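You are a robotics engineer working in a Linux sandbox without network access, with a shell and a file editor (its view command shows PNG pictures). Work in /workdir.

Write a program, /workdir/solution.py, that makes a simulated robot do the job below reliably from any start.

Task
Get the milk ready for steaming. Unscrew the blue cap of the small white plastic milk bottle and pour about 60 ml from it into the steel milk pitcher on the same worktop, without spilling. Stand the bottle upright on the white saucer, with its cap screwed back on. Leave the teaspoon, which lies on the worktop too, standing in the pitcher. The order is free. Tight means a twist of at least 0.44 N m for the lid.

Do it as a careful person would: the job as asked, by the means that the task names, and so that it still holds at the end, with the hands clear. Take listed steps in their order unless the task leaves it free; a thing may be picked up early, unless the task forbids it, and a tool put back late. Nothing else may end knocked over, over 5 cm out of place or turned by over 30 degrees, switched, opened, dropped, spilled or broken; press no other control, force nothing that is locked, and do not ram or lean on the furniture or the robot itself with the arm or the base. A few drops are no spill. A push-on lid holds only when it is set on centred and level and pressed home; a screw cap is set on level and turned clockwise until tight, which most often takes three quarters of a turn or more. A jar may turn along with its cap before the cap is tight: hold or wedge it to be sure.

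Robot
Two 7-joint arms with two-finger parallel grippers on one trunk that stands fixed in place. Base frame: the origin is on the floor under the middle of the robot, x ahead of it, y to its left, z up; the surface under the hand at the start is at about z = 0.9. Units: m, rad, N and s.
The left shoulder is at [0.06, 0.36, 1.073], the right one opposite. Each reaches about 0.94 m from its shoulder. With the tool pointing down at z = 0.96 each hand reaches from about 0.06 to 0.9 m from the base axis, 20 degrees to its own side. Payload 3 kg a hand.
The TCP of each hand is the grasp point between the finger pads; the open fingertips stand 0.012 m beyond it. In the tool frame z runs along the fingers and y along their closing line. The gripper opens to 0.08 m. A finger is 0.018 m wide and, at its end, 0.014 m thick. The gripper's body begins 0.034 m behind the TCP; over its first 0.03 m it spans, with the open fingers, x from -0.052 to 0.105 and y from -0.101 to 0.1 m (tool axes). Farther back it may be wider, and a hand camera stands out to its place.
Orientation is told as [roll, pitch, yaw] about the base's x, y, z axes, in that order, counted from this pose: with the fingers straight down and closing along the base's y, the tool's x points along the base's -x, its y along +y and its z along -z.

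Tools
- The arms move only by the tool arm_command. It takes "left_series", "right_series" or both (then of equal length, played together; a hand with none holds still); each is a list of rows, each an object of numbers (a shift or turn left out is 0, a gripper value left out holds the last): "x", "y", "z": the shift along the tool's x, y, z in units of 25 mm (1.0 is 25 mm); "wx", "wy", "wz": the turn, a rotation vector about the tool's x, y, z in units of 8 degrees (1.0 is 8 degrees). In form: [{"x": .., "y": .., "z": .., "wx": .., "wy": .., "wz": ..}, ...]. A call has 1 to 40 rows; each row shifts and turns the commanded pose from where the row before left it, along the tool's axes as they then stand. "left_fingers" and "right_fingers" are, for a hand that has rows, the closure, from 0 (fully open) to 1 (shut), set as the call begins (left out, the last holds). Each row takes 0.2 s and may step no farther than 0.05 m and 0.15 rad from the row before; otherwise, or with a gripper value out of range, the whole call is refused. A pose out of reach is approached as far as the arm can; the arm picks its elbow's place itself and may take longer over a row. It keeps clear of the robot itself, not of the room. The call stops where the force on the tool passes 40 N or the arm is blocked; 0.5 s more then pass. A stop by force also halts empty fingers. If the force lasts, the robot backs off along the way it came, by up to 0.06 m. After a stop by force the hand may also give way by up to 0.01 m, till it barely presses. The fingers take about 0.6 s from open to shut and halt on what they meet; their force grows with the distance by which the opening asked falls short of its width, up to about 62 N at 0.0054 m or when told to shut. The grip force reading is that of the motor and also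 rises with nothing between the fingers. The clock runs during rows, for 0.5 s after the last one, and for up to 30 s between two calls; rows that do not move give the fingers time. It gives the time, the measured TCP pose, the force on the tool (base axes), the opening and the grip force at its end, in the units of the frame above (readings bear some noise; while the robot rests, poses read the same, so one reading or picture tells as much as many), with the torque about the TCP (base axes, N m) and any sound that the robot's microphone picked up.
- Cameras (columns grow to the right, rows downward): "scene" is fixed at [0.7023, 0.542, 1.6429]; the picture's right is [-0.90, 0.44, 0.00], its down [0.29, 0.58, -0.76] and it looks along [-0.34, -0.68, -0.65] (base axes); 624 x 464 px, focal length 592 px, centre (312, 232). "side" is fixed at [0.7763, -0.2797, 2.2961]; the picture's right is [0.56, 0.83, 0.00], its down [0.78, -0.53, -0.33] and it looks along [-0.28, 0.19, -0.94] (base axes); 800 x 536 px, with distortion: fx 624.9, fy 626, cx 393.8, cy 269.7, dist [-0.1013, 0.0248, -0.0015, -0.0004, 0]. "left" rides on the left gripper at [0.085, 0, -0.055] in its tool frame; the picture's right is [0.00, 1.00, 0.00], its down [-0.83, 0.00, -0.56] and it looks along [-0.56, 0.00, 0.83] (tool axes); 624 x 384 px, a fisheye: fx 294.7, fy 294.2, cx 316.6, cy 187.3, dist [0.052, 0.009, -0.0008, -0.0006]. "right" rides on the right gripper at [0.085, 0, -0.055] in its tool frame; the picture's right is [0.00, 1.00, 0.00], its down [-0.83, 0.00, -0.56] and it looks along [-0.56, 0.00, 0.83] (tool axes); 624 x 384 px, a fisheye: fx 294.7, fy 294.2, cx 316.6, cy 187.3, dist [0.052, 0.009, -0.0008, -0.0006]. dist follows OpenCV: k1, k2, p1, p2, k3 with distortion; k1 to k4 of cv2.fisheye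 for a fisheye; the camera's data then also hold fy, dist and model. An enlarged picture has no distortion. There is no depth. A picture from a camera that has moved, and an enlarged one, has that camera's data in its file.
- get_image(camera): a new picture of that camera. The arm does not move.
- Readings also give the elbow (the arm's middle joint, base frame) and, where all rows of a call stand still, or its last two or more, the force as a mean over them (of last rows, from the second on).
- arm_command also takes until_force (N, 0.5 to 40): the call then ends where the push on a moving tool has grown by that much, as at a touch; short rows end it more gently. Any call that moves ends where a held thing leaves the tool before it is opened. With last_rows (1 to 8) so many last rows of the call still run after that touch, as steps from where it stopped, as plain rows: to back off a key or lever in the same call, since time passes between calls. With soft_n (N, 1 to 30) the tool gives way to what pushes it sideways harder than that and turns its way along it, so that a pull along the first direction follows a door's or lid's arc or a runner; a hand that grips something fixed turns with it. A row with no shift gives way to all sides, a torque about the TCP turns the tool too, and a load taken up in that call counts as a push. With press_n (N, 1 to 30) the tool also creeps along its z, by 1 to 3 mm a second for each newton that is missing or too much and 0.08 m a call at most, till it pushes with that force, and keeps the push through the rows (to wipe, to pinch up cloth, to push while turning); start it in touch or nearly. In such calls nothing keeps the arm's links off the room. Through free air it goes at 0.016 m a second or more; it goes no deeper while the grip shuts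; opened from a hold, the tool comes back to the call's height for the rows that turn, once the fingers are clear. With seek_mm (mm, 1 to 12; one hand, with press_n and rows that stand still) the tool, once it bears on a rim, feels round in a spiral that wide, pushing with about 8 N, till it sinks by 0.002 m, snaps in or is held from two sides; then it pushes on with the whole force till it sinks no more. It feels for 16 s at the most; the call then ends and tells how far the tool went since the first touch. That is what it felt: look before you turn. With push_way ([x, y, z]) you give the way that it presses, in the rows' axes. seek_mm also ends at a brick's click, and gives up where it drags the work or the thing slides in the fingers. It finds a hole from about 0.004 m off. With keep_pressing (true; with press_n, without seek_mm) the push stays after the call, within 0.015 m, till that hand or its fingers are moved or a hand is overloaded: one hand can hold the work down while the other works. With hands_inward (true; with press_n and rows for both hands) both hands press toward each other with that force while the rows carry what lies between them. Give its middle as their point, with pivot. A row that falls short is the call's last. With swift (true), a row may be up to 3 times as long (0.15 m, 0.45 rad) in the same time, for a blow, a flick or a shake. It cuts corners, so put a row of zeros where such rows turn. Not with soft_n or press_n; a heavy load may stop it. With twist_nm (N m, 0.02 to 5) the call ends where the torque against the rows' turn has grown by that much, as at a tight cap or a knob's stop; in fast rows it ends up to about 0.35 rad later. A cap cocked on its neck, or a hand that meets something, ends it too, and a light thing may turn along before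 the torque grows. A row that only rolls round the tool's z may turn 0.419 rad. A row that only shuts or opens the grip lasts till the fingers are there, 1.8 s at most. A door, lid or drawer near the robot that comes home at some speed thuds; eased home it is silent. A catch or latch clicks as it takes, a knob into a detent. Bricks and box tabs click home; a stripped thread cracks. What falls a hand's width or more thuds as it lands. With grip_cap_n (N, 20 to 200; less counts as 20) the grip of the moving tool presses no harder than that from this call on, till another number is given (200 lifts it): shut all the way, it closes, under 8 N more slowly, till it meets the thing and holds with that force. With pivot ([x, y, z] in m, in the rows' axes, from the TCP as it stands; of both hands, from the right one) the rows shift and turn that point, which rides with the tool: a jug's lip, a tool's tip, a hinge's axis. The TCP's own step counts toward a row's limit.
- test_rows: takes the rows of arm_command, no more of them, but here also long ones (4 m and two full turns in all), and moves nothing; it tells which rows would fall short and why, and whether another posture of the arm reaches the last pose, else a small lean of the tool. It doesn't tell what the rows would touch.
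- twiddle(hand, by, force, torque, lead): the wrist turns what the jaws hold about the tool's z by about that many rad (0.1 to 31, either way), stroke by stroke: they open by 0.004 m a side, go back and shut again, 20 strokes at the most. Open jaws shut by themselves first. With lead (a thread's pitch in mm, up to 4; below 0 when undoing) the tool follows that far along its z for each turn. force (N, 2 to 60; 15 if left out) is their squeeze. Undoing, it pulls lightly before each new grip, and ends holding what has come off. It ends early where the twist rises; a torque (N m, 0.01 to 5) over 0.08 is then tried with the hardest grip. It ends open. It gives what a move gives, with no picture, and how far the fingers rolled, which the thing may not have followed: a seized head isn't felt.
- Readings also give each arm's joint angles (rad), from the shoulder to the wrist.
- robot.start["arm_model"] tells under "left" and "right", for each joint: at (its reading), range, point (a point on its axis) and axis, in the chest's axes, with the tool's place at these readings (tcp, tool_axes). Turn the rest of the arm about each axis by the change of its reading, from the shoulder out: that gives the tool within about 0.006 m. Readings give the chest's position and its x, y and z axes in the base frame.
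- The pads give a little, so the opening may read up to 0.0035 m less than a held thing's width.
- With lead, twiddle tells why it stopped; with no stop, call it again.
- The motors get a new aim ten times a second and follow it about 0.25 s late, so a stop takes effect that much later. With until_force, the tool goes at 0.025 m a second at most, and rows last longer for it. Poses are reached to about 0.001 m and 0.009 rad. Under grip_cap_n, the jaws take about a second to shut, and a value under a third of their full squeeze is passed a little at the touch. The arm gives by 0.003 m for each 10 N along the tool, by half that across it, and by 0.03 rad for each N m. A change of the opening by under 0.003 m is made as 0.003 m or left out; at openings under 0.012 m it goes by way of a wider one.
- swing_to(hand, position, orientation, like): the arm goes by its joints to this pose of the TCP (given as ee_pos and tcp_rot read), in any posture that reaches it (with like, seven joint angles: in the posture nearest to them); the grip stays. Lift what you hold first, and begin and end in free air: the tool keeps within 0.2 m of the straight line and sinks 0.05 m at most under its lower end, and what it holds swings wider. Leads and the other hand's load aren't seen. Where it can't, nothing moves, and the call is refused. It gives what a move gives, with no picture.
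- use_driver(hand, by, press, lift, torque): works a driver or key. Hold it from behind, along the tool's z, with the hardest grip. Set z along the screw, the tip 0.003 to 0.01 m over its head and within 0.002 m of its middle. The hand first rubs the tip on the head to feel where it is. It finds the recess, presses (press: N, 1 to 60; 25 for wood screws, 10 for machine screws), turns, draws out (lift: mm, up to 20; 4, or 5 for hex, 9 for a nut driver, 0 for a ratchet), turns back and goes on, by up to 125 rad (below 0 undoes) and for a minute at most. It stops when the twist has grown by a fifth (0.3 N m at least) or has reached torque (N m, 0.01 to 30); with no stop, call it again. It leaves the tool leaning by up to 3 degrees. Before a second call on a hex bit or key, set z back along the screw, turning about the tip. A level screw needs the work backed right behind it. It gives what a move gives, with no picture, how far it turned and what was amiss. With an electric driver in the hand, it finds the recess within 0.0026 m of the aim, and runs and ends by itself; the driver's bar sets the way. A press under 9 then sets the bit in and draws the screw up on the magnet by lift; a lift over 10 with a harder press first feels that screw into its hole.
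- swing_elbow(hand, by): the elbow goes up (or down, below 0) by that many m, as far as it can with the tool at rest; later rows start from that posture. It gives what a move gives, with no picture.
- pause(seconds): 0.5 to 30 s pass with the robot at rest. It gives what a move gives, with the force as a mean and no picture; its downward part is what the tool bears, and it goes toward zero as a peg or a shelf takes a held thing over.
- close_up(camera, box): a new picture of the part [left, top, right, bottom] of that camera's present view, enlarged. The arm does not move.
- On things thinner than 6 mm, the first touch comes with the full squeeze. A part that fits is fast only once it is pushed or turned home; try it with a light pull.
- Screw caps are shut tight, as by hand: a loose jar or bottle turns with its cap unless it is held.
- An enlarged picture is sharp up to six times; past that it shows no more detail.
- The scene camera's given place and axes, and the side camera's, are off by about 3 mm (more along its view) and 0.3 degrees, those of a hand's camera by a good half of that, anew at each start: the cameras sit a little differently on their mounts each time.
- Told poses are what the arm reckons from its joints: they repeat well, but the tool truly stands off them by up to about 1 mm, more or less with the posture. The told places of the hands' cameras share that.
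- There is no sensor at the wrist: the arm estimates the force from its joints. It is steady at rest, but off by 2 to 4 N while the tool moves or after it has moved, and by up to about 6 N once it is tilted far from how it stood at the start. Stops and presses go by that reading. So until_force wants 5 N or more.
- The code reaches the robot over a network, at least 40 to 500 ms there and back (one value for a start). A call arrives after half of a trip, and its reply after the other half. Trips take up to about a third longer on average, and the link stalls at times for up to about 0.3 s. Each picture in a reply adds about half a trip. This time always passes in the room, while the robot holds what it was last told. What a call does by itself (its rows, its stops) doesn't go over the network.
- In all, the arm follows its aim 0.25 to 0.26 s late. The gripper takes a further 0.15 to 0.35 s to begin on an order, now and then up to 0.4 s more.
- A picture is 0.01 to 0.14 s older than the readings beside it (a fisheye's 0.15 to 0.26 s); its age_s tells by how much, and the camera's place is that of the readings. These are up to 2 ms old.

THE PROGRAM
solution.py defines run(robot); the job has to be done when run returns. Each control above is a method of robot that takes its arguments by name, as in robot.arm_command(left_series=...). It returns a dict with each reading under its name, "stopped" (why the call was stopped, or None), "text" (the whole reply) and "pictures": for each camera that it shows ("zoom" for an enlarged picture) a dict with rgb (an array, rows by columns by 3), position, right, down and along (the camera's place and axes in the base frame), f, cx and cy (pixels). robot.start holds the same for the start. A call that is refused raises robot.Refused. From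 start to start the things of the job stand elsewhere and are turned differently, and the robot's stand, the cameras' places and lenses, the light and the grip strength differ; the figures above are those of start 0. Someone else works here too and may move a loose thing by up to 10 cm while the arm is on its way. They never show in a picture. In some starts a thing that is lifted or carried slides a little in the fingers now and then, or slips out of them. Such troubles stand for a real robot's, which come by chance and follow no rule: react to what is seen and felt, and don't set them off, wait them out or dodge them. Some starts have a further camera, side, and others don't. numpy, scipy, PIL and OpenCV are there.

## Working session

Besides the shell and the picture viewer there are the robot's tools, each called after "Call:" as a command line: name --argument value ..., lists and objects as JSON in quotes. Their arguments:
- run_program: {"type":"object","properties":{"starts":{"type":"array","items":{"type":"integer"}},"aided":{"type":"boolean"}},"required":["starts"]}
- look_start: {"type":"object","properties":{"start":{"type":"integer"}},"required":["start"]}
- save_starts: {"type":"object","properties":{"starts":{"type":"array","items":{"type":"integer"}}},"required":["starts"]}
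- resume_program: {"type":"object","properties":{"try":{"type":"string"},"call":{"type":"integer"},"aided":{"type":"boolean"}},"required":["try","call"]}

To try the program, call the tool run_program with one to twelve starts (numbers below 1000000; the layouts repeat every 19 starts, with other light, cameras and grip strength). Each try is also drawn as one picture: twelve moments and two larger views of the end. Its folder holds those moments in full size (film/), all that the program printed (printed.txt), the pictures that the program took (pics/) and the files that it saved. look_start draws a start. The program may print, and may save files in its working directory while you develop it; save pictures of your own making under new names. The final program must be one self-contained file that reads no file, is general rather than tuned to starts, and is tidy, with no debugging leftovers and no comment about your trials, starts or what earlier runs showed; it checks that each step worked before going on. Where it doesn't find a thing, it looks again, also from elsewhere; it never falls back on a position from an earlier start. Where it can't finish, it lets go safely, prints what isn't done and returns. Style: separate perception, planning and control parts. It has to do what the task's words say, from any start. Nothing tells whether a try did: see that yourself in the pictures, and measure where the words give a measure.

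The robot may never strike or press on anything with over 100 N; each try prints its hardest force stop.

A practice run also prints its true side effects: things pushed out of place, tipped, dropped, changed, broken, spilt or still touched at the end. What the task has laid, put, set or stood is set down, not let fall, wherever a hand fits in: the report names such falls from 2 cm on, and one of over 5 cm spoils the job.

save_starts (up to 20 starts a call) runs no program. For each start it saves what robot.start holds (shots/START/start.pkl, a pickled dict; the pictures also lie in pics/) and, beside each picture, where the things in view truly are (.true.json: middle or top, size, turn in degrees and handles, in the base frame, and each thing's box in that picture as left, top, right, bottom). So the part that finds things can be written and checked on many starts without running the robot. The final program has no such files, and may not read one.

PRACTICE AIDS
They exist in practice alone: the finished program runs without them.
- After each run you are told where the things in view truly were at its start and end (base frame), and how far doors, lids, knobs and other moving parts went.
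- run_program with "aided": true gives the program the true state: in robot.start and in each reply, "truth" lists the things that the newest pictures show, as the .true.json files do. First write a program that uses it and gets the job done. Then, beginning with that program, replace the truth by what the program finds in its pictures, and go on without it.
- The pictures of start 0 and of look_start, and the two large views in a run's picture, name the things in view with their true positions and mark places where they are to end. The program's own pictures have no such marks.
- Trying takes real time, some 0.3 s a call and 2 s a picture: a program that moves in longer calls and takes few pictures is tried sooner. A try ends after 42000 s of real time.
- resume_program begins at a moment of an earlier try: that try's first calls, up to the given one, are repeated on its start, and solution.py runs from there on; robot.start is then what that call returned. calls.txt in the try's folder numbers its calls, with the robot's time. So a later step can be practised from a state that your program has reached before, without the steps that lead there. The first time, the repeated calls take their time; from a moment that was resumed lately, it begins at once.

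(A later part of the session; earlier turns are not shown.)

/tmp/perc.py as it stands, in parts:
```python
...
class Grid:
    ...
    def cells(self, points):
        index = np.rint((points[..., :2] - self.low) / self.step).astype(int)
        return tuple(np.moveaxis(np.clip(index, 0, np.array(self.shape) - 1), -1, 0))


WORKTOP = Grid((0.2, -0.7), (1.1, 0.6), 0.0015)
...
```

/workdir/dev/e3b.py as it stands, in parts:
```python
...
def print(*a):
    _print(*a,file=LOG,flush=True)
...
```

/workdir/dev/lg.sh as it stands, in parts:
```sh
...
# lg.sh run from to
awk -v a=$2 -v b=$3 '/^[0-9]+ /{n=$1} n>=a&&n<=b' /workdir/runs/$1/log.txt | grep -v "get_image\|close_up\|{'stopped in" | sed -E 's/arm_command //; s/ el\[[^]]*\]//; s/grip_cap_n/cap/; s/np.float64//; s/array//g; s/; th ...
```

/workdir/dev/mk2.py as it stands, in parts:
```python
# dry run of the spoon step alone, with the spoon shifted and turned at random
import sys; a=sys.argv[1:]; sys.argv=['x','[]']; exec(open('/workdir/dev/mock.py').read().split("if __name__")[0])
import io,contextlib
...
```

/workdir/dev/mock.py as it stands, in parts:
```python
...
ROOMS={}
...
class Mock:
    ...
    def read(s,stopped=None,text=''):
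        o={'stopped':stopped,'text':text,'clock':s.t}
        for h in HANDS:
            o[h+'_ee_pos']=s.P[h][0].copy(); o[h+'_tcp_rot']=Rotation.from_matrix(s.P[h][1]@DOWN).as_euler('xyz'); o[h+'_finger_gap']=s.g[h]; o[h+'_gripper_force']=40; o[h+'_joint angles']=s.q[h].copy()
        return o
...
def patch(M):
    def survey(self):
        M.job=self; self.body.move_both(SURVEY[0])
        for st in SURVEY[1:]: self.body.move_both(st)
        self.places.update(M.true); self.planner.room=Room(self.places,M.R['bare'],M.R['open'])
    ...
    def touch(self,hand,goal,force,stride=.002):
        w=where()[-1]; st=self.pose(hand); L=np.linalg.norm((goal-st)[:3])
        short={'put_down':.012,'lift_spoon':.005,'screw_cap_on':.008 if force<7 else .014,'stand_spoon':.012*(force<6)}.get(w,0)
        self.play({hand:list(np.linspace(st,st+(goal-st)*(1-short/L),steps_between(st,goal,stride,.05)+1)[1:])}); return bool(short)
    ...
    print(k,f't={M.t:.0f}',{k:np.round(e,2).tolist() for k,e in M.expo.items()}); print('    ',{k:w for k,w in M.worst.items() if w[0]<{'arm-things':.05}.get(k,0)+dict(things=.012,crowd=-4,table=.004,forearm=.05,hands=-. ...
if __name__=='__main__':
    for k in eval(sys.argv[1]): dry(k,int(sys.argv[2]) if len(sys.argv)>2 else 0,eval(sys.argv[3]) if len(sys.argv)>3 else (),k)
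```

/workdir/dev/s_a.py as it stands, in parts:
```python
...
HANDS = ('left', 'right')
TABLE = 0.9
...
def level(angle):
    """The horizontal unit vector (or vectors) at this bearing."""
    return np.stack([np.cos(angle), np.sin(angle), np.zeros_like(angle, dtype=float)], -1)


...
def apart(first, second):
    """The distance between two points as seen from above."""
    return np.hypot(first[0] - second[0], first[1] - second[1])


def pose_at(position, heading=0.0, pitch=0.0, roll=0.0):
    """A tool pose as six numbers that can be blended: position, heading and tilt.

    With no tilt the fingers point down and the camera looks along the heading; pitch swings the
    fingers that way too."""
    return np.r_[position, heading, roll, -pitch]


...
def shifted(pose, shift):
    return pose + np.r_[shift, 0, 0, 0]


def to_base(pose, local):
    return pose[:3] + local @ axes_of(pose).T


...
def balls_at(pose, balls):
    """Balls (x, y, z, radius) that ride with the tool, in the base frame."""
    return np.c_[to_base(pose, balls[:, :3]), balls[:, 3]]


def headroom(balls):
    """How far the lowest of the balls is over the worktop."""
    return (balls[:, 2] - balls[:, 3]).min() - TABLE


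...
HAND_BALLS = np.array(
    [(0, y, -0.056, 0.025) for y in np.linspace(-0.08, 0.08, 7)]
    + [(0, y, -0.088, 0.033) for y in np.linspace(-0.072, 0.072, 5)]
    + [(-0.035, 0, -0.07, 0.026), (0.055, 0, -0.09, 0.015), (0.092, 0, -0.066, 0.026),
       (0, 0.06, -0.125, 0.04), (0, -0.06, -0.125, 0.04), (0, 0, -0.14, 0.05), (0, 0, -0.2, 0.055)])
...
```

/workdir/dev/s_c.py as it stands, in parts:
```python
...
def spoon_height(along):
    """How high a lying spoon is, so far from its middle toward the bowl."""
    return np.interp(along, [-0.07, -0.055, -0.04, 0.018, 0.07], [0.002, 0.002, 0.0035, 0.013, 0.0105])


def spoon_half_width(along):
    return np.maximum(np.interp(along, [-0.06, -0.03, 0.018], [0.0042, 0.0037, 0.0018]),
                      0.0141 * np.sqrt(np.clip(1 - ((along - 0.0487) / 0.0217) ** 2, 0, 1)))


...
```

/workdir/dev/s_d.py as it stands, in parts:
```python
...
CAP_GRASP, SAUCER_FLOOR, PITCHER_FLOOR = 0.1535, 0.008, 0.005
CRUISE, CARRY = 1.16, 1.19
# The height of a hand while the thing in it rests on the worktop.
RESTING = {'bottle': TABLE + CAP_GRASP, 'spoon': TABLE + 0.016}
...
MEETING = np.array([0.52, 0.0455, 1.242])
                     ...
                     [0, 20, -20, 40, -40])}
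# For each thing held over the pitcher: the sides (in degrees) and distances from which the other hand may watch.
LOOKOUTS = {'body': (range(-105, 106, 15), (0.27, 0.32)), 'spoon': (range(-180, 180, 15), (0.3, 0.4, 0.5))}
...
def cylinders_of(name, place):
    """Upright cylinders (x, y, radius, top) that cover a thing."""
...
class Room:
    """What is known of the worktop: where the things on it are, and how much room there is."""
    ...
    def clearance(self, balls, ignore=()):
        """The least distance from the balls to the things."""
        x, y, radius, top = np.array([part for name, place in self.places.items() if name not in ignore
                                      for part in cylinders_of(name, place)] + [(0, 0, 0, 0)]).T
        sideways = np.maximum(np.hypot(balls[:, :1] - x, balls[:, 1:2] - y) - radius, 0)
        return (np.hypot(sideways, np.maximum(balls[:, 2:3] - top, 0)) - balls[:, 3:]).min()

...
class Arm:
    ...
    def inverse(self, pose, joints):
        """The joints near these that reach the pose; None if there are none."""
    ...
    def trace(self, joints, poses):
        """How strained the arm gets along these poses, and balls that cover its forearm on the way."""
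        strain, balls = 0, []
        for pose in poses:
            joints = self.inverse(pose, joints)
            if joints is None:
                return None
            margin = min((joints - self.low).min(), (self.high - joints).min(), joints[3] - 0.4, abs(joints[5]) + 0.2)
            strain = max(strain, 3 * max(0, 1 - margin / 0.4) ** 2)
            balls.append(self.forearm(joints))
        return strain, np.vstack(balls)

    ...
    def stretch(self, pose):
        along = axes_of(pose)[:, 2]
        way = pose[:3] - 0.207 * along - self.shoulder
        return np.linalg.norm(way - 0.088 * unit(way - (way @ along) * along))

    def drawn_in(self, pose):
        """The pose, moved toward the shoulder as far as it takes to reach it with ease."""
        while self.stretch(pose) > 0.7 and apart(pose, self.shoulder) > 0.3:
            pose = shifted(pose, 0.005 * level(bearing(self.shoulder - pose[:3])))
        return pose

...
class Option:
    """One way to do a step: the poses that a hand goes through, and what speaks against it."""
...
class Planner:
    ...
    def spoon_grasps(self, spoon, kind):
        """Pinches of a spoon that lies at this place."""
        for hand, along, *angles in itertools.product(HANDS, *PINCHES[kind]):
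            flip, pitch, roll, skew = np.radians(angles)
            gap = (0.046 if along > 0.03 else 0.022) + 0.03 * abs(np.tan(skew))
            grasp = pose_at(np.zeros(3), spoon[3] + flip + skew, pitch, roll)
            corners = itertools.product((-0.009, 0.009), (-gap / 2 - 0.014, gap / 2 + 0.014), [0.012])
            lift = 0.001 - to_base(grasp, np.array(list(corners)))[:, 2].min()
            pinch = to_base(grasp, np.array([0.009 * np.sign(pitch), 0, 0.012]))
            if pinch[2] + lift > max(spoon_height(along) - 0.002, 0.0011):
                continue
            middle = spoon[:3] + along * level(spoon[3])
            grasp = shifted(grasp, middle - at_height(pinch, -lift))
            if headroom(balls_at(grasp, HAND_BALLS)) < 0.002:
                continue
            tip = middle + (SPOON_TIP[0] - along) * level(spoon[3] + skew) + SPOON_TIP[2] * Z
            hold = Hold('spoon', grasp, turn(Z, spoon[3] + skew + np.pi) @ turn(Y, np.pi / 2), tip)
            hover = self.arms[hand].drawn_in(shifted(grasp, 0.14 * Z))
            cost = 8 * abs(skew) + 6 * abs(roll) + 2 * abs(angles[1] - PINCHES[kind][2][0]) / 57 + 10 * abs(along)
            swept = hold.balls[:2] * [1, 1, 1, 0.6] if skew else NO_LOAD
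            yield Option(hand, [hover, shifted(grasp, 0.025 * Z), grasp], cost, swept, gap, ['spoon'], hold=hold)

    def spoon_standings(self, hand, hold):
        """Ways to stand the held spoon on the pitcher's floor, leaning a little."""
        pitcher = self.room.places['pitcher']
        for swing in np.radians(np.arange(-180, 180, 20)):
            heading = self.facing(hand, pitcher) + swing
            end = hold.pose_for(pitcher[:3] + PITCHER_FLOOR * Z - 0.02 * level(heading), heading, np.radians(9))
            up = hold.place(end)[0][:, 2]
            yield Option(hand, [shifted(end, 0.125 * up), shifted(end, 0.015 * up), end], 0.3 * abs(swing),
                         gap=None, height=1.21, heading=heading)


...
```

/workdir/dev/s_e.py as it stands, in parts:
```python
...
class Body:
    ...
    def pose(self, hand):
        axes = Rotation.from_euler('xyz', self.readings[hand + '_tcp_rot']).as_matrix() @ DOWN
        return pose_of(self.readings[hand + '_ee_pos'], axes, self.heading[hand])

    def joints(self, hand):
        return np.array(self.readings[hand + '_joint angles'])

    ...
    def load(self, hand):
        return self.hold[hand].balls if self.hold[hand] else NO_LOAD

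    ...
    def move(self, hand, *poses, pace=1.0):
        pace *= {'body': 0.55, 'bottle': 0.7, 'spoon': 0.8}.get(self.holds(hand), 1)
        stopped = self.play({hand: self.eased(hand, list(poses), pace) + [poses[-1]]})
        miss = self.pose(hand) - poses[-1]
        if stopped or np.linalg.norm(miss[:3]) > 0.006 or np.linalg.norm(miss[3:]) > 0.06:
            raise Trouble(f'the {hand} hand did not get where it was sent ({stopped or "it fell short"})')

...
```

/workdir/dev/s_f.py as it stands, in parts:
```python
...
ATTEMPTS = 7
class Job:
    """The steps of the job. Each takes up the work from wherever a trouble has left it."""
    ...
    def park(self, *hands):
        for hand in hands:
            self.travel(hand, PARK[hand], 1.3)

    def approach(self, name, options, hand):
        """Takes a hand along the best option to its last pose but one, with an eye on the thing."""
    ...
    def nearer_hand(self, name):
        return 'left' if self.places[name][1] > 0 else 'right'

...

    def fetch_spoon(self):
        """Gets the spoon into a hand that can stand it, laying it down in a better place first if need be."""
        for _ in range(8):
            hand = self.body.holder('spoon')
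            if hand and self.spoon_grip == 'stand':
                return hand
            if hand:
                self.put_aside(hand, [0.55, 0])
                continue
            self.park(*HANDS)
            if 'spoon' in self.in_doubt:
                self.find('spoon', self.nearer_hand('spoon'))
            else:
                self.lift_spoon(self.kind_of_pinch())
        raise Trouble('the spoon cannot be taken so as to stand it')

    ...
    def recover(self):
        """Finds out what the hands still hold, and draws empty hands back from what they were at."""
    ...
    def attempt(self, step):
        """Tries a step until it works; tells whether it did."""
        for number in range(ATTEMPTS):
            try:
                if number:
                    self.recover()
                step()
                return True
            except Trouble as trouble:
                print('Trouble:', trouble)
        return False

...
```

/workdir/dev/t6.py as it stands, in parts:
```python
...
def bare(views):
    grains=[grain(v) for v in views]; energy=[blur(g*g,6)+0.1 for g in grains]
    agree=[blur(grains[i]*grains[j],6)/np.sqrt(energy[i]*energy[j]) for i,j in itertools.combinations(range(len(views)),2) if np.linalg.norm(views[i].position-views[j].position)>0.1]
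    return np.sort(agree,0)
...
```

```bash
cd /workdir/dev; cat > mk3.py <<'EOF'
import sys; a=sys.argv[1:]; sys.argv=['x','[]']; exec(open('/workdir/dev/mock.py').read().split("if __name__")[0])
def setup(k,seed,v=0):
    R=pickle.load(open(ROOMS[k],'rb')); rng=np.random.default_rng(seed+100*k); pl=R['places']
    pl['bottle']=np.r_[pl['saucer'][:2],TABLE+.008,0]; s0=pl.pop('spoon'); p=s0
    p0=pl.pop('pitcher'); q=p0
    while seed%2:
        q=p0+np.r_[rng.uniform(.04,.1)*level(rng.uniform(-4,4)),rng.uniform(-.5,.5)]
        if Room(pl,0,0).clearance(np.array([[c[0],c[1],TABLE,c[2]] for c in cylinders_of('pitcher',q)]))>.01 and R['open'][WORKTOP.cells(q)]>.07 and q[0]>min(p0[0],.36): break
    pl['pitcher']=q
    while seed:
        p=s0+np.r_[rng.uniform(.04,.1)*level(rng.uniform(-4,4)),rng.uniform(-.5,.5)]
        if Room(pl,0,0).clearance(np.array([[c[0],c[1],TABLE,c[2]] for c in cylinders_of('spoon',p)]))>.01 and R['bare'][WORKTOP.cells(p)]>.03: break
    pl['spoon']=p; print(k,seed,{n:x[[0,1,3]] for n,x in pl.items() if n!='bottle'}); M=Mock(R,v); patch(M); job=Job(M); job.survey(); return M,job
if a:
  for k,seed in eval(a[0]):
    M,job=setup(k,seed,int(a[1])); ATTEMPTS=int(a[2]); print(job.attempt(job.stand_spoon))
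EOF
python3 mk3.py '[(8,7),(14,8),(7,7),(17,9),(17,11),(4,5),(13,6)]' 1 2 2>&1 | sed 's/np.float64//g; s/array//g; s/  */ /g' | cut -c1-190 | grep -v "kind_of_pinch\|/go "
```

```text
8 7 {'saucer': ([ 0.714, -0.175, 0. ]), 'pitcher': ([ 0.46 , -0.046, 1.89 ]), 'spoon': ([ 0.95 , 0.194, -1.592])}
Trouble: no clear way was found
Trouble: no clear way was found
False
14 8 {'saucer': ([ 0.69 , -0.123, 0. ]), 'pitcher': ([0.383, 0.175, 1.98 ]), 'spoon': ([ 0.81 , 0.187, -0.99 ])}
 lift_spoon/approach ('left', (6.9), ([0.793, 0.213, 0.916, 2.152, 0. , 0.611])) 0.1
 attempt/stand_spoon None 0.1
Trouble: the spoon cannot be stood from this grip
Trouble: no clear way was found
False
7 7 {'saucer': ([ 0.768, -0.133, 0. ]), 'pitcher': ([0.655, 0.195, 0.483]), 'spoon': ([0.896, 0.163, 1.183])}
 lift_spoon/approach ('left', (2.3), ([ 0.896, 0.174, 0.921, -1.958, 0.349, 0. ])) 1.7
 fetch_spoon/put_aside ('left', (0.4), ([ 0.53 , 0.003, 0.921, -0.643, 0.349, -0. ])) 1.2
 lift_spoon/approach ('left', (0.3), ([ 0.565, -0.019, 0.916, -0.643, 0. , 0.611])) 0.1
 attempt/stand_spoon ('left', (0.6), ([ 0.646, 0.198, 1.006, -0.271, -0. , -0.803])) 0.3
 stand_spoon/watch_pitcher ('right', (5.8), ([ 0.653, 0.046, 1.256, 1.562, 0. , -0.279])) 0.1
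Trouble: the left hand did not get where it was sent (it fell short)
 spoon_stands/find None 0.0
 spoon_stands/find None 0.0
 spoon_stands/find None 0.0
 spoon_stands/find None 0.0
 spoon_stands/find None 0.0
 spoon_stands/find None 0.0
 spoon_stands/find None 0.0
 spoon_stands/find None 0.0
 spoon_stands/find None 0.0
 spoon_stands/find None 0.0
 spoon_stands/find None 0.0
 spoon_stands/find None 0.0
 spoon_stands/find None 0.0
 spoon_stands/find None 0.0
 spoon_stands/find None 0.0
Trouble: the pitcher is not to be seen
False
17 9 {'saucer': ([ 0.675, -0.168, 0. ]), 'pitcher': ([ 0.606, 0.207, -1.382]), 'spoon': ([0.513, 0.09 , 1.586])}
 lift_spoon/approach ('left', (0.3), ([ 0.514, 0.058, 0.916, -1.556, 0. , 0.611])) 0.1
 attempt/stand_spoon ('left', (0.5), ([ 0.597, 0.21 , 1.006, -0.273, -0. , -0.803])) 0.3
 stand_spoon/watch_pitcher ('right', (5.8), ([ 0.605, 0.058, 1.256, 1.56 , 0. , -0.279])) 0.1
Trouble: the left hand did not get where it was sent (it fell short)
 spoon_stands/find None 0.0
 spoon_stands/find None 0.0
 spoon_stands/find None 0.0
 spoon_stands/find None 0.0
 spoon_stands/find None 0.0
 spoon_stands/find None 0.0
 spoon_stands/find None 0.0
 spoon_stands/find None 0.0
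 spoon_stands/find None 0.0
 spoon_stands/find None 0.0
 spoon_stands/find None 0.0
 spoon_stands/find None 0.0
 spoon_stands/find None 0.0
 spoon_stands/find None 0.0
 spoon_stands/find None 0.0
Trouble: the pitcher is not to be seen
False
17 11 {'saucer': ([ 0.675, -0.168, 0. ]), 'pitcher': ([ 0.601, 0.217, -1.549]), 'spoon': ([0.504, 0.148, 1.958])}
 lift_spoon/approach ('left', (0.3), ([ 0.516, 0.119, 0.916, -1.184, 0. , 0.611])) 0.1
 attempt/stand_spoon ('left', (0.5), ([ 0.592, 0.219, 1.006, -0.259, -0. , -0.803])) 0.3
 stand_spoon/watch_pitcher ('right', (5.8), ([ 0.602, 0.068, 1.256, 1.574, 0. , -0.279])) 0.1
Trouble: the left hand did not get where it was sent (it fell short)
 spoon_stands/find None 0.0
 spoon_stands/find None 0.0
 spoon_stands/find None 0.0
 spoon_stands/find None 0.0
 spoon_stands/find None 0.0
 spoon_stands/find None 0.0
 spoon_stands/find None 0.0
 spoon_stands/find None 0.0
 spoon_stands/find None 0.0
 spoon_stands/find None 0.0
 spoon_stands/find None 0.0
 spoon_stands/find None 0.0
 spoon_stands/find None 0.0
 spoon_stands/find None 0.0
 spoon_stands/find None 0.0
Trouble: the pitcher is not to be seen
False
4 5 {'saucer': ([ 0.659, -0.131, 0. ]), 'pitcher': ([ 0.439, -0.005, 0.337]), 'spoon': ([ 0.47 , -0.166, 1.855])}
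 lift_spoon/approach ('left', (0.6), ([ 0.478, -0.194, 0.916, -1.287, 0. , 0.489])) 0.1
 attempt/stand_spoon ('left', (0.3), ([ 0.435, 0.003, 1.004, -1.116, 0. , -0.925])) 0.4
 stand_spoon/watch_pitcher ('right', (5.7), ([ 0.433, -0.093, 1.177, 1.502, 0. , -0.279])) 0.2
 spoon_stands/find None 0.0
 spoon_stands/find None 0.0
 spoon_stands/find None 0.0
 spoon_stands/find None 0.0
 spoon_stands/find None 0.0
 spoon_stands/find None 0.0
 spoon_stands/find None 0.0
 spoon_stands/find None 0.0
 spoon_stands/find None 0.0
 spoon_stands/find None 0.0
 spoon_stands/find None 0.0
 spoon_stands/find None 0.0
 spoon_stands/find None 0.0
 spoon_stands/find None 0.0
 spoon_stands/find None 0.0
Trouble: the pitcher is not to be seen
 spoon_stands/find ('right', (0.0), ([ 0.439, -0.005, 1.2 , 0.751, 0. , 0. ])) 0.1
True
13 6 {'saucer': ([ 0.591, -0.061, 0. ]), 'pitcher': ([ 0.519, 0.101, -2.12 ]), 'spoon': ([0.651, 0.085, 0.826])}
 lift_spoon/approach ('left', (1.3), ([ 0.659, 0.091, 0.917, -2.315, -0.175, 0. ])) 1.1
 fetch_spoon/put_aside ('left', (2.5), ([ 0.496, -0.231, 0.917, -0.938, -0.175, 0. ])) 0.4
 lift_spoon/approach ('right', (1.7), ([ 0.518, -0.264, 0.916, -0.938, 0. , 0.489])) 0.1
 attempt/stand_spoon ('right', (1.6), ([ 0.512, 0.095, 1.004, 0.788, 0. , -0.925])) 0.2
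 stand_spoon/watch_pitcher ('left', (5.8), ([ 0.444, 0.231, 1.256, -1.045, 0. , -0.279])) 0.1
Trouble: the robot refused a call (step ['attempt', 'stand_spoon'] right row 0 0.070 {'x': 2.4553027154084286, 'y': 0.007761121439643481, 'z': 1.3783352655097914, 'wx': -0.03697143321373301,
 attempt/stand_spoon ('right', (2.7), ([ 0.51 , 0.101, 1.004, 0.09 , 0. , -0.925])) 0.1
 stand_spoon/watch_pitcher ('left', (5.7), ([ 0.599, 0.065, 1.177, -3.575, 0. , -0.279])) 0.2
 spoon_stands/find ('right', (0.0), ([0.519, 0.101, 1.2 , 0.788, 0. , 0. ])) 0.0
True
```

```bash
cd /workdir/dev; cat > mk4.py <<'EOF'
import sys; A=sys.argv[1:]; sys.argv=['x']; exec(open('mk3.py').read())
M,job=setup(int(A[0]),int(A[1])); ATTEMPTS=1; job.attempt(job.stand_spoon)
b=job.body; h=A[2]; P=job.planner; arm=P.arms[h]; print(b.pose(h),b.joints(h),'\n',arm.low,arm.high)
q=b.joints(h)
for z in np.arange(0,.3,.03):
    p=arm.drawn_in(shifted(b.pose(h),z*Z)); q2=arm.inverse(p,q); print(p,q2,round(arm.stretch(p),3))
    if q2 is None: break
    q=q2
EOF
python3 mk4.py 14 8 left | cut -c1-150; python3 mk4.py 17 9 left | cut -c1-150; python3 mk4.py 4 5 left | cut -c1-150
cd ../runs; grep -h "held thing left the tool; the commanded pose is now the me" 0*/log.txt | grep "^[0-9]" | awk '{print $3}' | sort | uniq -c
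```

```text
14 8 {'saucer': array([ 0.69 , -0.123,  0.   ]), 'pitcher': array([0.383, 0.175, 1.98 ]), 'spoon': array([ 0.81 ,  0.187, -0.99 ])}
Trouble: the spoon cannot be stood from this grip
[ 0.793  0.213  0.945  2.152 -0.     0.611] [0.015 0.606 0.162 1.663 0.702 0.574 1.741] 
 [-2.862 -1.728 -2.862  0.105 -2.862 -0.576 -3.648] [2.862 1.728 2.862 3.037 2.862 3.124 2.077]
[ 0.793  0.213  0.945  2.152 -0.     0.611] [0.015 0.606 0.162 1.663 0.702 0.574 1.741] 0.587
[ 0.793  0.213  0.975  2.152 -0.     0.611] [0.023 0.558 0.147 1.663 0.679 0.616 1.782] 0.589
[ 0.793  0.213  1.005  2.152 -0.     0.611] [0.029 0.516 0.132 1.652 0.653 0.663 1.824] 0.592
[ 0.793  0.213  1.035  2.152 -0.     0.611] [0.035 0.479 0.12  1.633 0.628 0.712 1.865] 0.596
[ 0.793  0.213  1.065  2.152 -0.     0.611] [0.039 0.448 0.109 1.607 0.604 0.763 1.905] 0.602
[ 0.793  0.213  1.095  2.152 -0.     0.611] [0.042 0.425 0.1   1.568 0.58  0.818 1.944] 0.609
[ 0.793  0.213  1.125  2.152 -0.     0.611] [0.044 0.405 0.091 1.525 0.557 0.874 1.982] 0.618
[ 0.793  0.213  1.155  2.152 -0.     0.611] [0.045 0.392 0.084 1.472 0.536 0.933 2.02 ] 0.627
[ 0.793  0.213  1.185  2.152 -0.     0.611] None 0.638
17 9 {'saucer': array([ 0.675, -0.168,  0.   ]), 'pitcher': array([ 0.606,  0.207, -1.382]), 'spoon': array([0.513, 0.09 , 1.586])}
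Trouble: the left hand did not get where it was sent (it fell short)
[ 0.569  0.218  1.051 -0.273 -0.    -0.803] [ 0.677 -0.042 -0.317  2.184  2.775 -0.208 -2.731] 
 [-2.862 -1.728 -2.862  0.105 -2.862 -0.576 -3.648] [2.862 1.728 2.862 3.037 2.862 3.124 2.077]
[ 0.569  0.218  1.051 -0.273 -0.    -0.803] [ 0.677 -0.042 -0.317  2.184  2.775 -0.208 -2.731] 0.324
[ 0.569  0.218  1.081 -0.273 -0.    -0.803] None 0.331
4 5 {'saucer': array([ 0.659, -0.131,  0.   ]), 'pitcher': array([ 0.439, -0.005,  0.337]), 'spoon': array([ 0.47 , -0.166,  1.855])}
Trouble: the pitcher is not to be seen
[ 0.421  0.032  1.148 -1.116  0.    -0.925] [-1.944  0.552  2.748  2.684  0.732  0.118 -1.046] 
 [-2.862 -1.728 -2.862  0.105 -2.862 -0.576 -3.648] [2.862 1.728 2.862 3.037 2.862 3.124 2.077]
[ 0.421  0.032  1.148 -1.116  0.    -0.925] [-1.944  0.552  2.748  2.684  0.732  0.118 -1.046] 0.311
[ 0.421  0.032  1.178 -1.116  0.    -0.925] None 0.325
      2 approach/go
      2 bring_bottle/lift
      4 fetch_spoon/lift_spoon
      1 find/go
      3 hand_over/go
      2 hand_over/travel
      1 open_bottle/lift_bottle
      1 pour/go
      1 put_aside/go
      7 stand_spoon/go
```

```bash
cd /workdir/runs; grep -H "pour/go.*held thing left" 0*/log.txt | cut -c1-260; cd ../dev; mkdir -p bak7; cp s_?.py bak7/; python3 - <<'EOF'
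def sub(f,old,new):
    s=open(f).read(); assert s.count(old)==1,(f,old,s.count(old)); open(f,'w').write(s.replace(old,new))
sub('s_d.py',"CRUISE, CARRY = 1.16, 1.19\n","CRUISE, CARRY, SPOON_CARRY = 1.16, 1.19, 1.21\n")
sub('s_d.py',"gap=None, height=1.21, heading=heading)","gap=None, height=SPOON_CARRY, heading=heading)")
sub('s_d.py',"abs(joints[5]) + 0.2)","abs(joints[5]) + 0.1)")
sub('s_d.py','''            yield Option(hand, [hover, shifted(grasp, 0.025 * Z), grasp], cost, swept, gap, ['spoon'], hold=hold)
''','''            yield Option(hand, [hover, shifted(grasp, 0.025 * Z), grasp], cost, swept, gap, ['spoon'], SPOON_CARRY,
                         hold=hold)

    def spoon_rakes(self, spoon):
        """Ways to draw a spoon that can't be pinched toward open worktop, with the shut fingers set down beyond it."""
        for hand, along, side, swing, (flip, lean) in itertools.product(HANDS, *RAKES):
            way, lean = spoon[3] + np.radians(side + swing), np.radians(lean)
            start = pose_at(np.zeros(3), way + np.pi * flip, lean if flip else -lean)
            edge = to_base(start, np.array([0.009 if flip else -0.009, 0, 0.012]))
            beyond = spoon_half_width(along) + spoon_height(along) * np.tan(lean) + 0.004 + 0.0003 * abs(swing)
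            start = shifted(start, spoon[:3] + along * level(spoon[3]) - beyond * level(way) + 0.001 * Z - edge)
            stroke = (beyond + 0.06) * level(way)
            end = np.r_[spoon[:3] + stroke, 0]
            if headroom(balls_at(start, HAND_BALLS)) < 0.002 or self.room.bare[WORKTOP.cells(end)] < 0.02:
                continue
            cost = (0.02 * abs(swing) + 30 * abs(along - RAKES[0][0]) + 20 * max(0, apart(end, MEETING) - 0.15)
                    + 40 * max(0, 0.14 - self.room.clearance(end[None], ['spoon'])))
            hover = self.arms[hand].drawn_in(shifted(start, 0.14 * Z))
            yield Option(hand, [hover, shifted(start, 0.025 * Z), start, shifted(start, stroke)], cost, gap=0,
                         ignore=['spoon'], stroke=stroke)
''')
sub('s_d.py','''# For each thing held over the pitcher''','''# Rakes of the spoon: how far from its middle, the way of the stroke and its swing in degrees, and for the hand
# whether it faces back and by how many degrees it leans into the stroke.
RAKES = ([-0.02, -0.035, -0.05, 0], [90, -90], [0, 20, -20, 40, -40], [(0, 0), (0, 20), (0, 35), (0, 48), (1, 0), (1, 15)])
# For each thing held over the pitcher''')
sub('s_f.py','''    def fetch_spoon(self):
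''','''    def rake_spoon(self):
        body = self.body
        option = self.approach('spoon', lambda: self.planner.spoon_rakes(self.places['spoon']),
                               self.nearer_hand('spoon'))
        hand = option.hand
        body.touch(hand, shifted(option.poses[2], -0.005 * Z), 5.0)
        start = shifted(body.pose(hand), 0.001 * Z)
        self.places['spoon'] = self.places['spoon'] + np.r_[0.7 * option.stroke, 0]
        self.in_doubt.add('spoon')
        body.move(hand, start)
        body.touch(hand, shifted(start, option.stroke), 12.0, 0.004)
        body.move(hand, shifted(body.pose(hand), 0.035 * Z), pace=0.6)

    def fetch_spoon(self):
''')
sub('s_f.py','''                if number:
                    self.recover()
''','''                if number:
                    self.recover()
                if number > 1:
                    self.park(*[hand for hand in HANDS if not self.body.hold[hand]])
''')
EOF
for r in 023_start31015 023_start31016 020_start102; do echo $r; grep -n "lift_spoon/approach\|stand_bottle/find\|find/spot get\|park/travel" ../runs/$r/log.txt | awk '{print $1,$3}' | sed 's/^[0-9]*://' | tr '\n' ';' | cut -c1-700; echo; done; cat ../runs/020_start102/printed.txt | cut -c1-100
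```

```text
014_start38/log.txt:56 t=149.2 pour/go arm_command {left: 26} | l [0.3347, 0.1186, 1.2925] [0.003, -0.243, -1.332] F[-0.9, 1.0, 0.7] g0.0262 0.0 el[-0.06, 0.43, 1.37] | STOP stopped in row 17 (left hand): the held thing left the tool; the commanded pose is now
023_start31015
23 park/travel;131 park/travel;161 find/spot;163 park/travel;169 lift_spoon/approach;170 lift_spoon/approach;189 park/travel;193 find/spot;199 park/travel;

023_start31016
23 park/travel;127 park/travel;157 find/spot;159 park/travel;165 lift_spoon/approach;166 lift_spoon/approach;180 park/travel;187 lift_spoon/approach;188 lift_spoon/approach;193 lift_spoon/approach;196 find/spot;203 lift_spoon/approach;204 lift_spoon/approach;213 park/travel;214 park/travel;226 lift_spoon/approach;227 lift_spoon/approach;246 park/travel;250 find/spot;256 park/travel;

020_start102
23 park/travel;138 park/travel;168 find/spot;170 park/travel;176 lift_spoon/approach;177 lift_spoon/approach;181 lift_spoon/approach;184 park/travel;190 lift_spoon/approach;191 lift_spoon/approach;200 park/travel;206 lift_spoon/approach;207 lift_spoon/approach;216 park/travel;222 lift_spoon/approach;223 lift_spoon/approach;236 park/travel;247 lift_spoon/approach;248 lift_spoon/approach;267 park/travel;271 find/spot;277 park/travel;

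Trouble: no clear way was found
Trouble: the left hand did not get hold of the spoon
Trouble: the left hand did not get hold of the spoon
```

```bash
cd /workdir/dev; ls -la; wc -l s_*.py; cat build.sh; cat x4.py
```

```text
total 544
drwxr-xr-x 10 agent agent  4096 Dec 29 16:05 .
drwxr-xr-x  7 agent agent  4096 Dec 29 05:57 ..
drwxr-xr-x  2 agent agent  4096 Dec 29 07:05 bak1
drwxr-xr-x  2 agent agent  4096 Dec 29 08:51 bak2
drwxr-xr-x  2 agent agent  4096 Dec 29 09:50 bak3
drwxr-xr-x  2 agent agent  4096 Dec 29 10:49 bak4
drwxr-xr-x  2 agent agent  4096 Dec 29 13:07 bak5
drwxr-xr-x  2 agent agent  4096 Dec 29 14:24 bak6
drwxr-xr-x  2 agent agent  4096 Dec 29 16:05 bak7
-rwxr-xr-x  1 agent agent   214 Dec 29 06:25 build.sh
-rw-r--r--  1 agent agent   450 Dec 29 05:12 common.py
-rw-r--r--  1 agent agent  1198 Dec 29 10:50 dbg.py
-rw-r--r--  1 agent agent   265 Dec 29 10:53 dbg2.py
-rw-r--r--  1 agent agent  1195 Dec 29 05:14 e1.py
-rw-r--r--  1 agent agent  1407 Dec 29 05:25 e2.py
-rw-r--r--  1 agent agent   680 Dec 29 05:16 e2r.py
-rw-r--r--  1 agent agent   650 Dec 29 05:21 e3b.py
-rw-r--r--  1 agent agent  1193 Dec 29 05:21 e3r.py
-rw-r--r--  1 agent agent  1817 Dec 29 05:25 e4r.py
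-rw-r--r--  1 agent agent  1975 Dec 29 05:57 e5r.py
-rw-r--r--  1 agent agent   789 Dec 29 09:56 el.py
-rw-r--r--  1 agent agent  1240 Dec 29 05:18 f1.py
-rw-r--r--  1 agent agent  1294 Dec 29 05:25 f2.py
-rw-r--r--  1 agent agent  1026 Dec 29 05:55 f3.py
-rw-r--r--  1 agent agent  1540 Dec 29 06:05 f4.py
-rw-r--r--  1 agent agent  1393 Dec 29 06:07 f5.py
-rw-r--r--  1 agent agent   747 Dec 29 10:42 fa.py
-rw-r--r--  1 agent agent   789 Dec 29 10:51 fa2.py
-rw-r--r--  1 agent agent   448 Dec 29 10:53 fa3.py
-rw-r--r--  1 agent agent  1072 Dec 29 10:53 far.py
-rw-r--r--  1 agent agent   379 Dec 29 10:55 far2.py
-rw-r--r--  1 agent agent  1088 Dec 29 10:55 far3.py
-rw-r--r--  1 agent agent   833 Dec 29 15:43 ff.py
-rw-r--r--  1 agent agent  1405 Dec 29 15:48 ff2.py
-rw-r--r--  1 agent agent   993 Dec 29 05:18 geo.py
-rw-r--r--  1 agent agent   464 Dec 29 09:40 jt.py
-rw-r--r--  1 agent agent  1224 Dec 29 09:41 jt2.py
-rw-r--r--  1 agent agent   959 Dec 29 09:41 jt3.py
-rw-r--r--  1 agent agent   943 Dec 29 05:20 k1.py
-rw-r--r--  1 agent agent  1011 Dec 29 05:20 k2.py
-rw-r--r--  1 agent agent  1481 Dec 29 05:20 kin0.py
-rwxr-xr-x  1 agent agent   376 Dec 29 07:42 lg.sh
-rw-r--r--  1 agent agent  2438 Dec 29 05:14 lib0.py
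-rw-r--r--  1 agent agent  1623 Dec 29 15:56 mk2.py
-rw-r--r--  1 agent agent  1166 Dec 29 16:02 mk3.py
-rw-r--r--  1 agent agent   427 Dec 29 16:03 mk4.py
-rw-r--r--  1 agent agent   717 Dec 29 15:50 mo.py
-rw-r--r--  1 agent agent  8437 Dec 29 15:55 mock.py
-rw-r--r--  1 agent agent   878 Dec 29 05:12 mont.py
-rw-r--r--  1 agent agent   877 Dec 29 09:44 moved.py
-rw-r--r--  1 agent agent   402 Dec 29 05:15 mp.py
-rw-r--r--  1 agent agent  1405 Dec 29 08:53 names.py
drwxr-xr-x  2 agent agent  4096 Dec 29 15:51 out
-rw-r--r--  1 agent agent  1140 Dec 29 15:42 ov.py
-rw-r--r--  1 agent agent  1098 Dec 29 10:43 pf.py
-rw-r--r--  1 agent agent   371 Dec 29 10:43 pf2.py
-rw-r--r--  1 agent agent   445 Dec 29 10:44 pf3.py
-rw-r--r--  1 agent agent  1830 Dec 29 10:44 pf4.py
-rw-r--r--  1 agent agent  1017 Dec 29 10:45 pf5.py
-rw-r--r--  1 agent agent  1422 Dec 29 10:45 pf6.py
-rw-r--r--  1 agent agent   940 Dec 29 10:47 pf7.py
-rw-r--r--  1 agent agent  4039 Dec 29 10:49 s_a.py
-rw-r--r--  1 agent agent  8197 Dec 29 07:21 s_b.py
-rw-r--r--  1 agent agent 15243 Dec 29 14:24 s_c.py
-rw-r--r--  1 agent agent 29521 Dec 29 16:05 s_d.py
-rw-r--r--  1 agent agent  6643 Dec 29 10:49 s_e.py
-rw-r--r--  1 agent agent 30080 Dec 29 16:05 s_f.py
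-rw-r--r--  1 agent agent   598 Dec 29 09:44 second.py
-rw-r--r--  1 agent agent  1365 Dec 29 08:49 slides.py
-rw-r--r--  1 agent agent   648 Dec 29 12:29 slips2.py
-rw-r--r--  1 agent agent  1434 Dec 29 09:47 sp1.py
-rw-r--r--  1 agent agent  1045 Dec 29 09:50 sp2.py
-rw-r--r--  1 agent agent  1152 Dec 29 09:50 sp3.py
-rw-r--r--  1 agent agent   565 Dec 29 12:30 span.py
-rwxr-xr-x  1 agent agent   488 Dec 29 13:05 sumr.sh
-rw-r--r--  1 agent agent   813 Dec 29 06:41 sv.py
-rw-r--r--  1 agent agent  1706 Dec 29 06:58 t0.py
-rw-r--r--  1 agent agent   408 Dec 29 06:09 t1.py
-rw-r--r--  1 agent agent   358 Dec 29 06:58 t10.py
-rw-r--r--  1 agent agent  1161 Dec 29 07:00 t11.py
-rw-r--r--  1 agent agent  2563 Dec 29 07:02 t12.py
-rw-r--r--  1 agent agent  1826 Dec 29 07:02 t13.py
-rw-r--r--  1 agent agent   714 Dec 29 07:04 t14.py
-rw-r--r--  1 agent agent  2386 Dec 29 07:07 t15.py
-rw-r--r--  1 agent agent   791 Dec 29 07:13 t16.py
-rw-r--r--  1 agent agent   857 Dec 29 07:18 t17.py
-rw-r--r--  1 agent agent   670 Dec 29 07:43 t18.py
-rw-r--r--  1 agent agent  1410 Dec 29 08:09 t19.py
-rw-r--r--  1 agent agent  1871 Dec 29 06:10 t2.py
-rw-r--r--  1 agent agent  1199 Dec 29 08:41 t20.py
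-rw-r--r--  1 agent agent  1521 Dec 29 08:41 t21.py
-rw-r--r--  1 agent agent  1919 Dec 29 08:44 t22.py
-rw-r--r--  1 agent agent  1320 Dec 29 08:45 t23.py
-rw-r--r--  1 agent agent  1509 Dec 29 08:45 t24.py
-rw-r--r--  1 agent agent   437 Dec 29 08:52 t25.py
-rw-r--r--  1 agent agent  1485 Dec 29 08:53 t26.py
-rw-r--r--  1 agent agent   703 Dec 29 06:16 t3.py
-rw-r--r--  1 agent agent   767 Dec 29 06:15 t4.py
-rw-r--r--  1 agent agent   730 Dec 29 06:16 t5.py
-rw-r--r--  1 agent agent  1015 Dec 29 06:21 t6.py
-rw-r--r--  1 agent agent  1701 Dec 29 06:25 t7.py
-rw-r--r--  1 agent agent   766 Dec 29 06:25 t8.py
-rw-r--r--  1 agent agent   864 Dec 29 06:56 t9.py
-rw-r--r--  1 agent agent   555 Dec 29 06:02 v1.py
-rw-r--r--  1 agent agent   561 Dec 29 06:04 v2.py
-rw-r--r--  1 agent agent   309 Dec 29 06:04 v3.py
-rw-r--r--  1 agent agent   947 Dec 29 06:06 v4.py
-rw-r--r--  1 agent agent   720 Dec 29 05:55 vol.py
-rw-r--r--  1 agent agent  5749 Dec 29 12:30 wrap.py
-rw-r--r--  1 agent agent   916 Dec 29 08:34 x1.py
-rw-r--r--  1 agent agent  3084 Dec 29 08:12 x2.py
-rw-r--r--  1 agent agent   477 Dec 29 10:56 x3.py
-rw-r--r--  1 agent agent   714 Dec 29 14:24 x4.py
  122 s_a.py
  175 s_b.py
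  287 s_c.py
  497 s_d.py
  143 s_e.py
  631 s_f.py
 1855 total
#!/bin/bash
# build.sh [extra dev files...]  (no args = final, clean)
cd /workdir/dev; cat s_?.py "$@" > ../solution.py; python3 -c "import ast;ast.parse(open('/workdir/solution.py').read())"; wc -l ../solution.py
def run(robot):
    try:
        job = resumed(robot, '021_start115', 159); body = job.body
        body.hold['left'] = None; body.heading['left'] = -1.333
        job.shut_on_top()
        print('depth', body.hold['left'].origin)
        if body.hold['left'].origin[2] > 0.003:
            job.grip_top(); job.tighten(0)
        print('depth', body.hold['left'].origin)
        pose = body.pose('left')
        print('pull', body.touch('left', shifted(pose, 0.015 * Z), 8.0))
        job.cap_is_tight = True; body.move('left', pose)
        for step in [job.stand_bottle, job.let_go]: print(step.__name__, job.attempt(step))
    except Exception: log(traceback.format_exc()); print(traceback.format_exc()[-300:])
```

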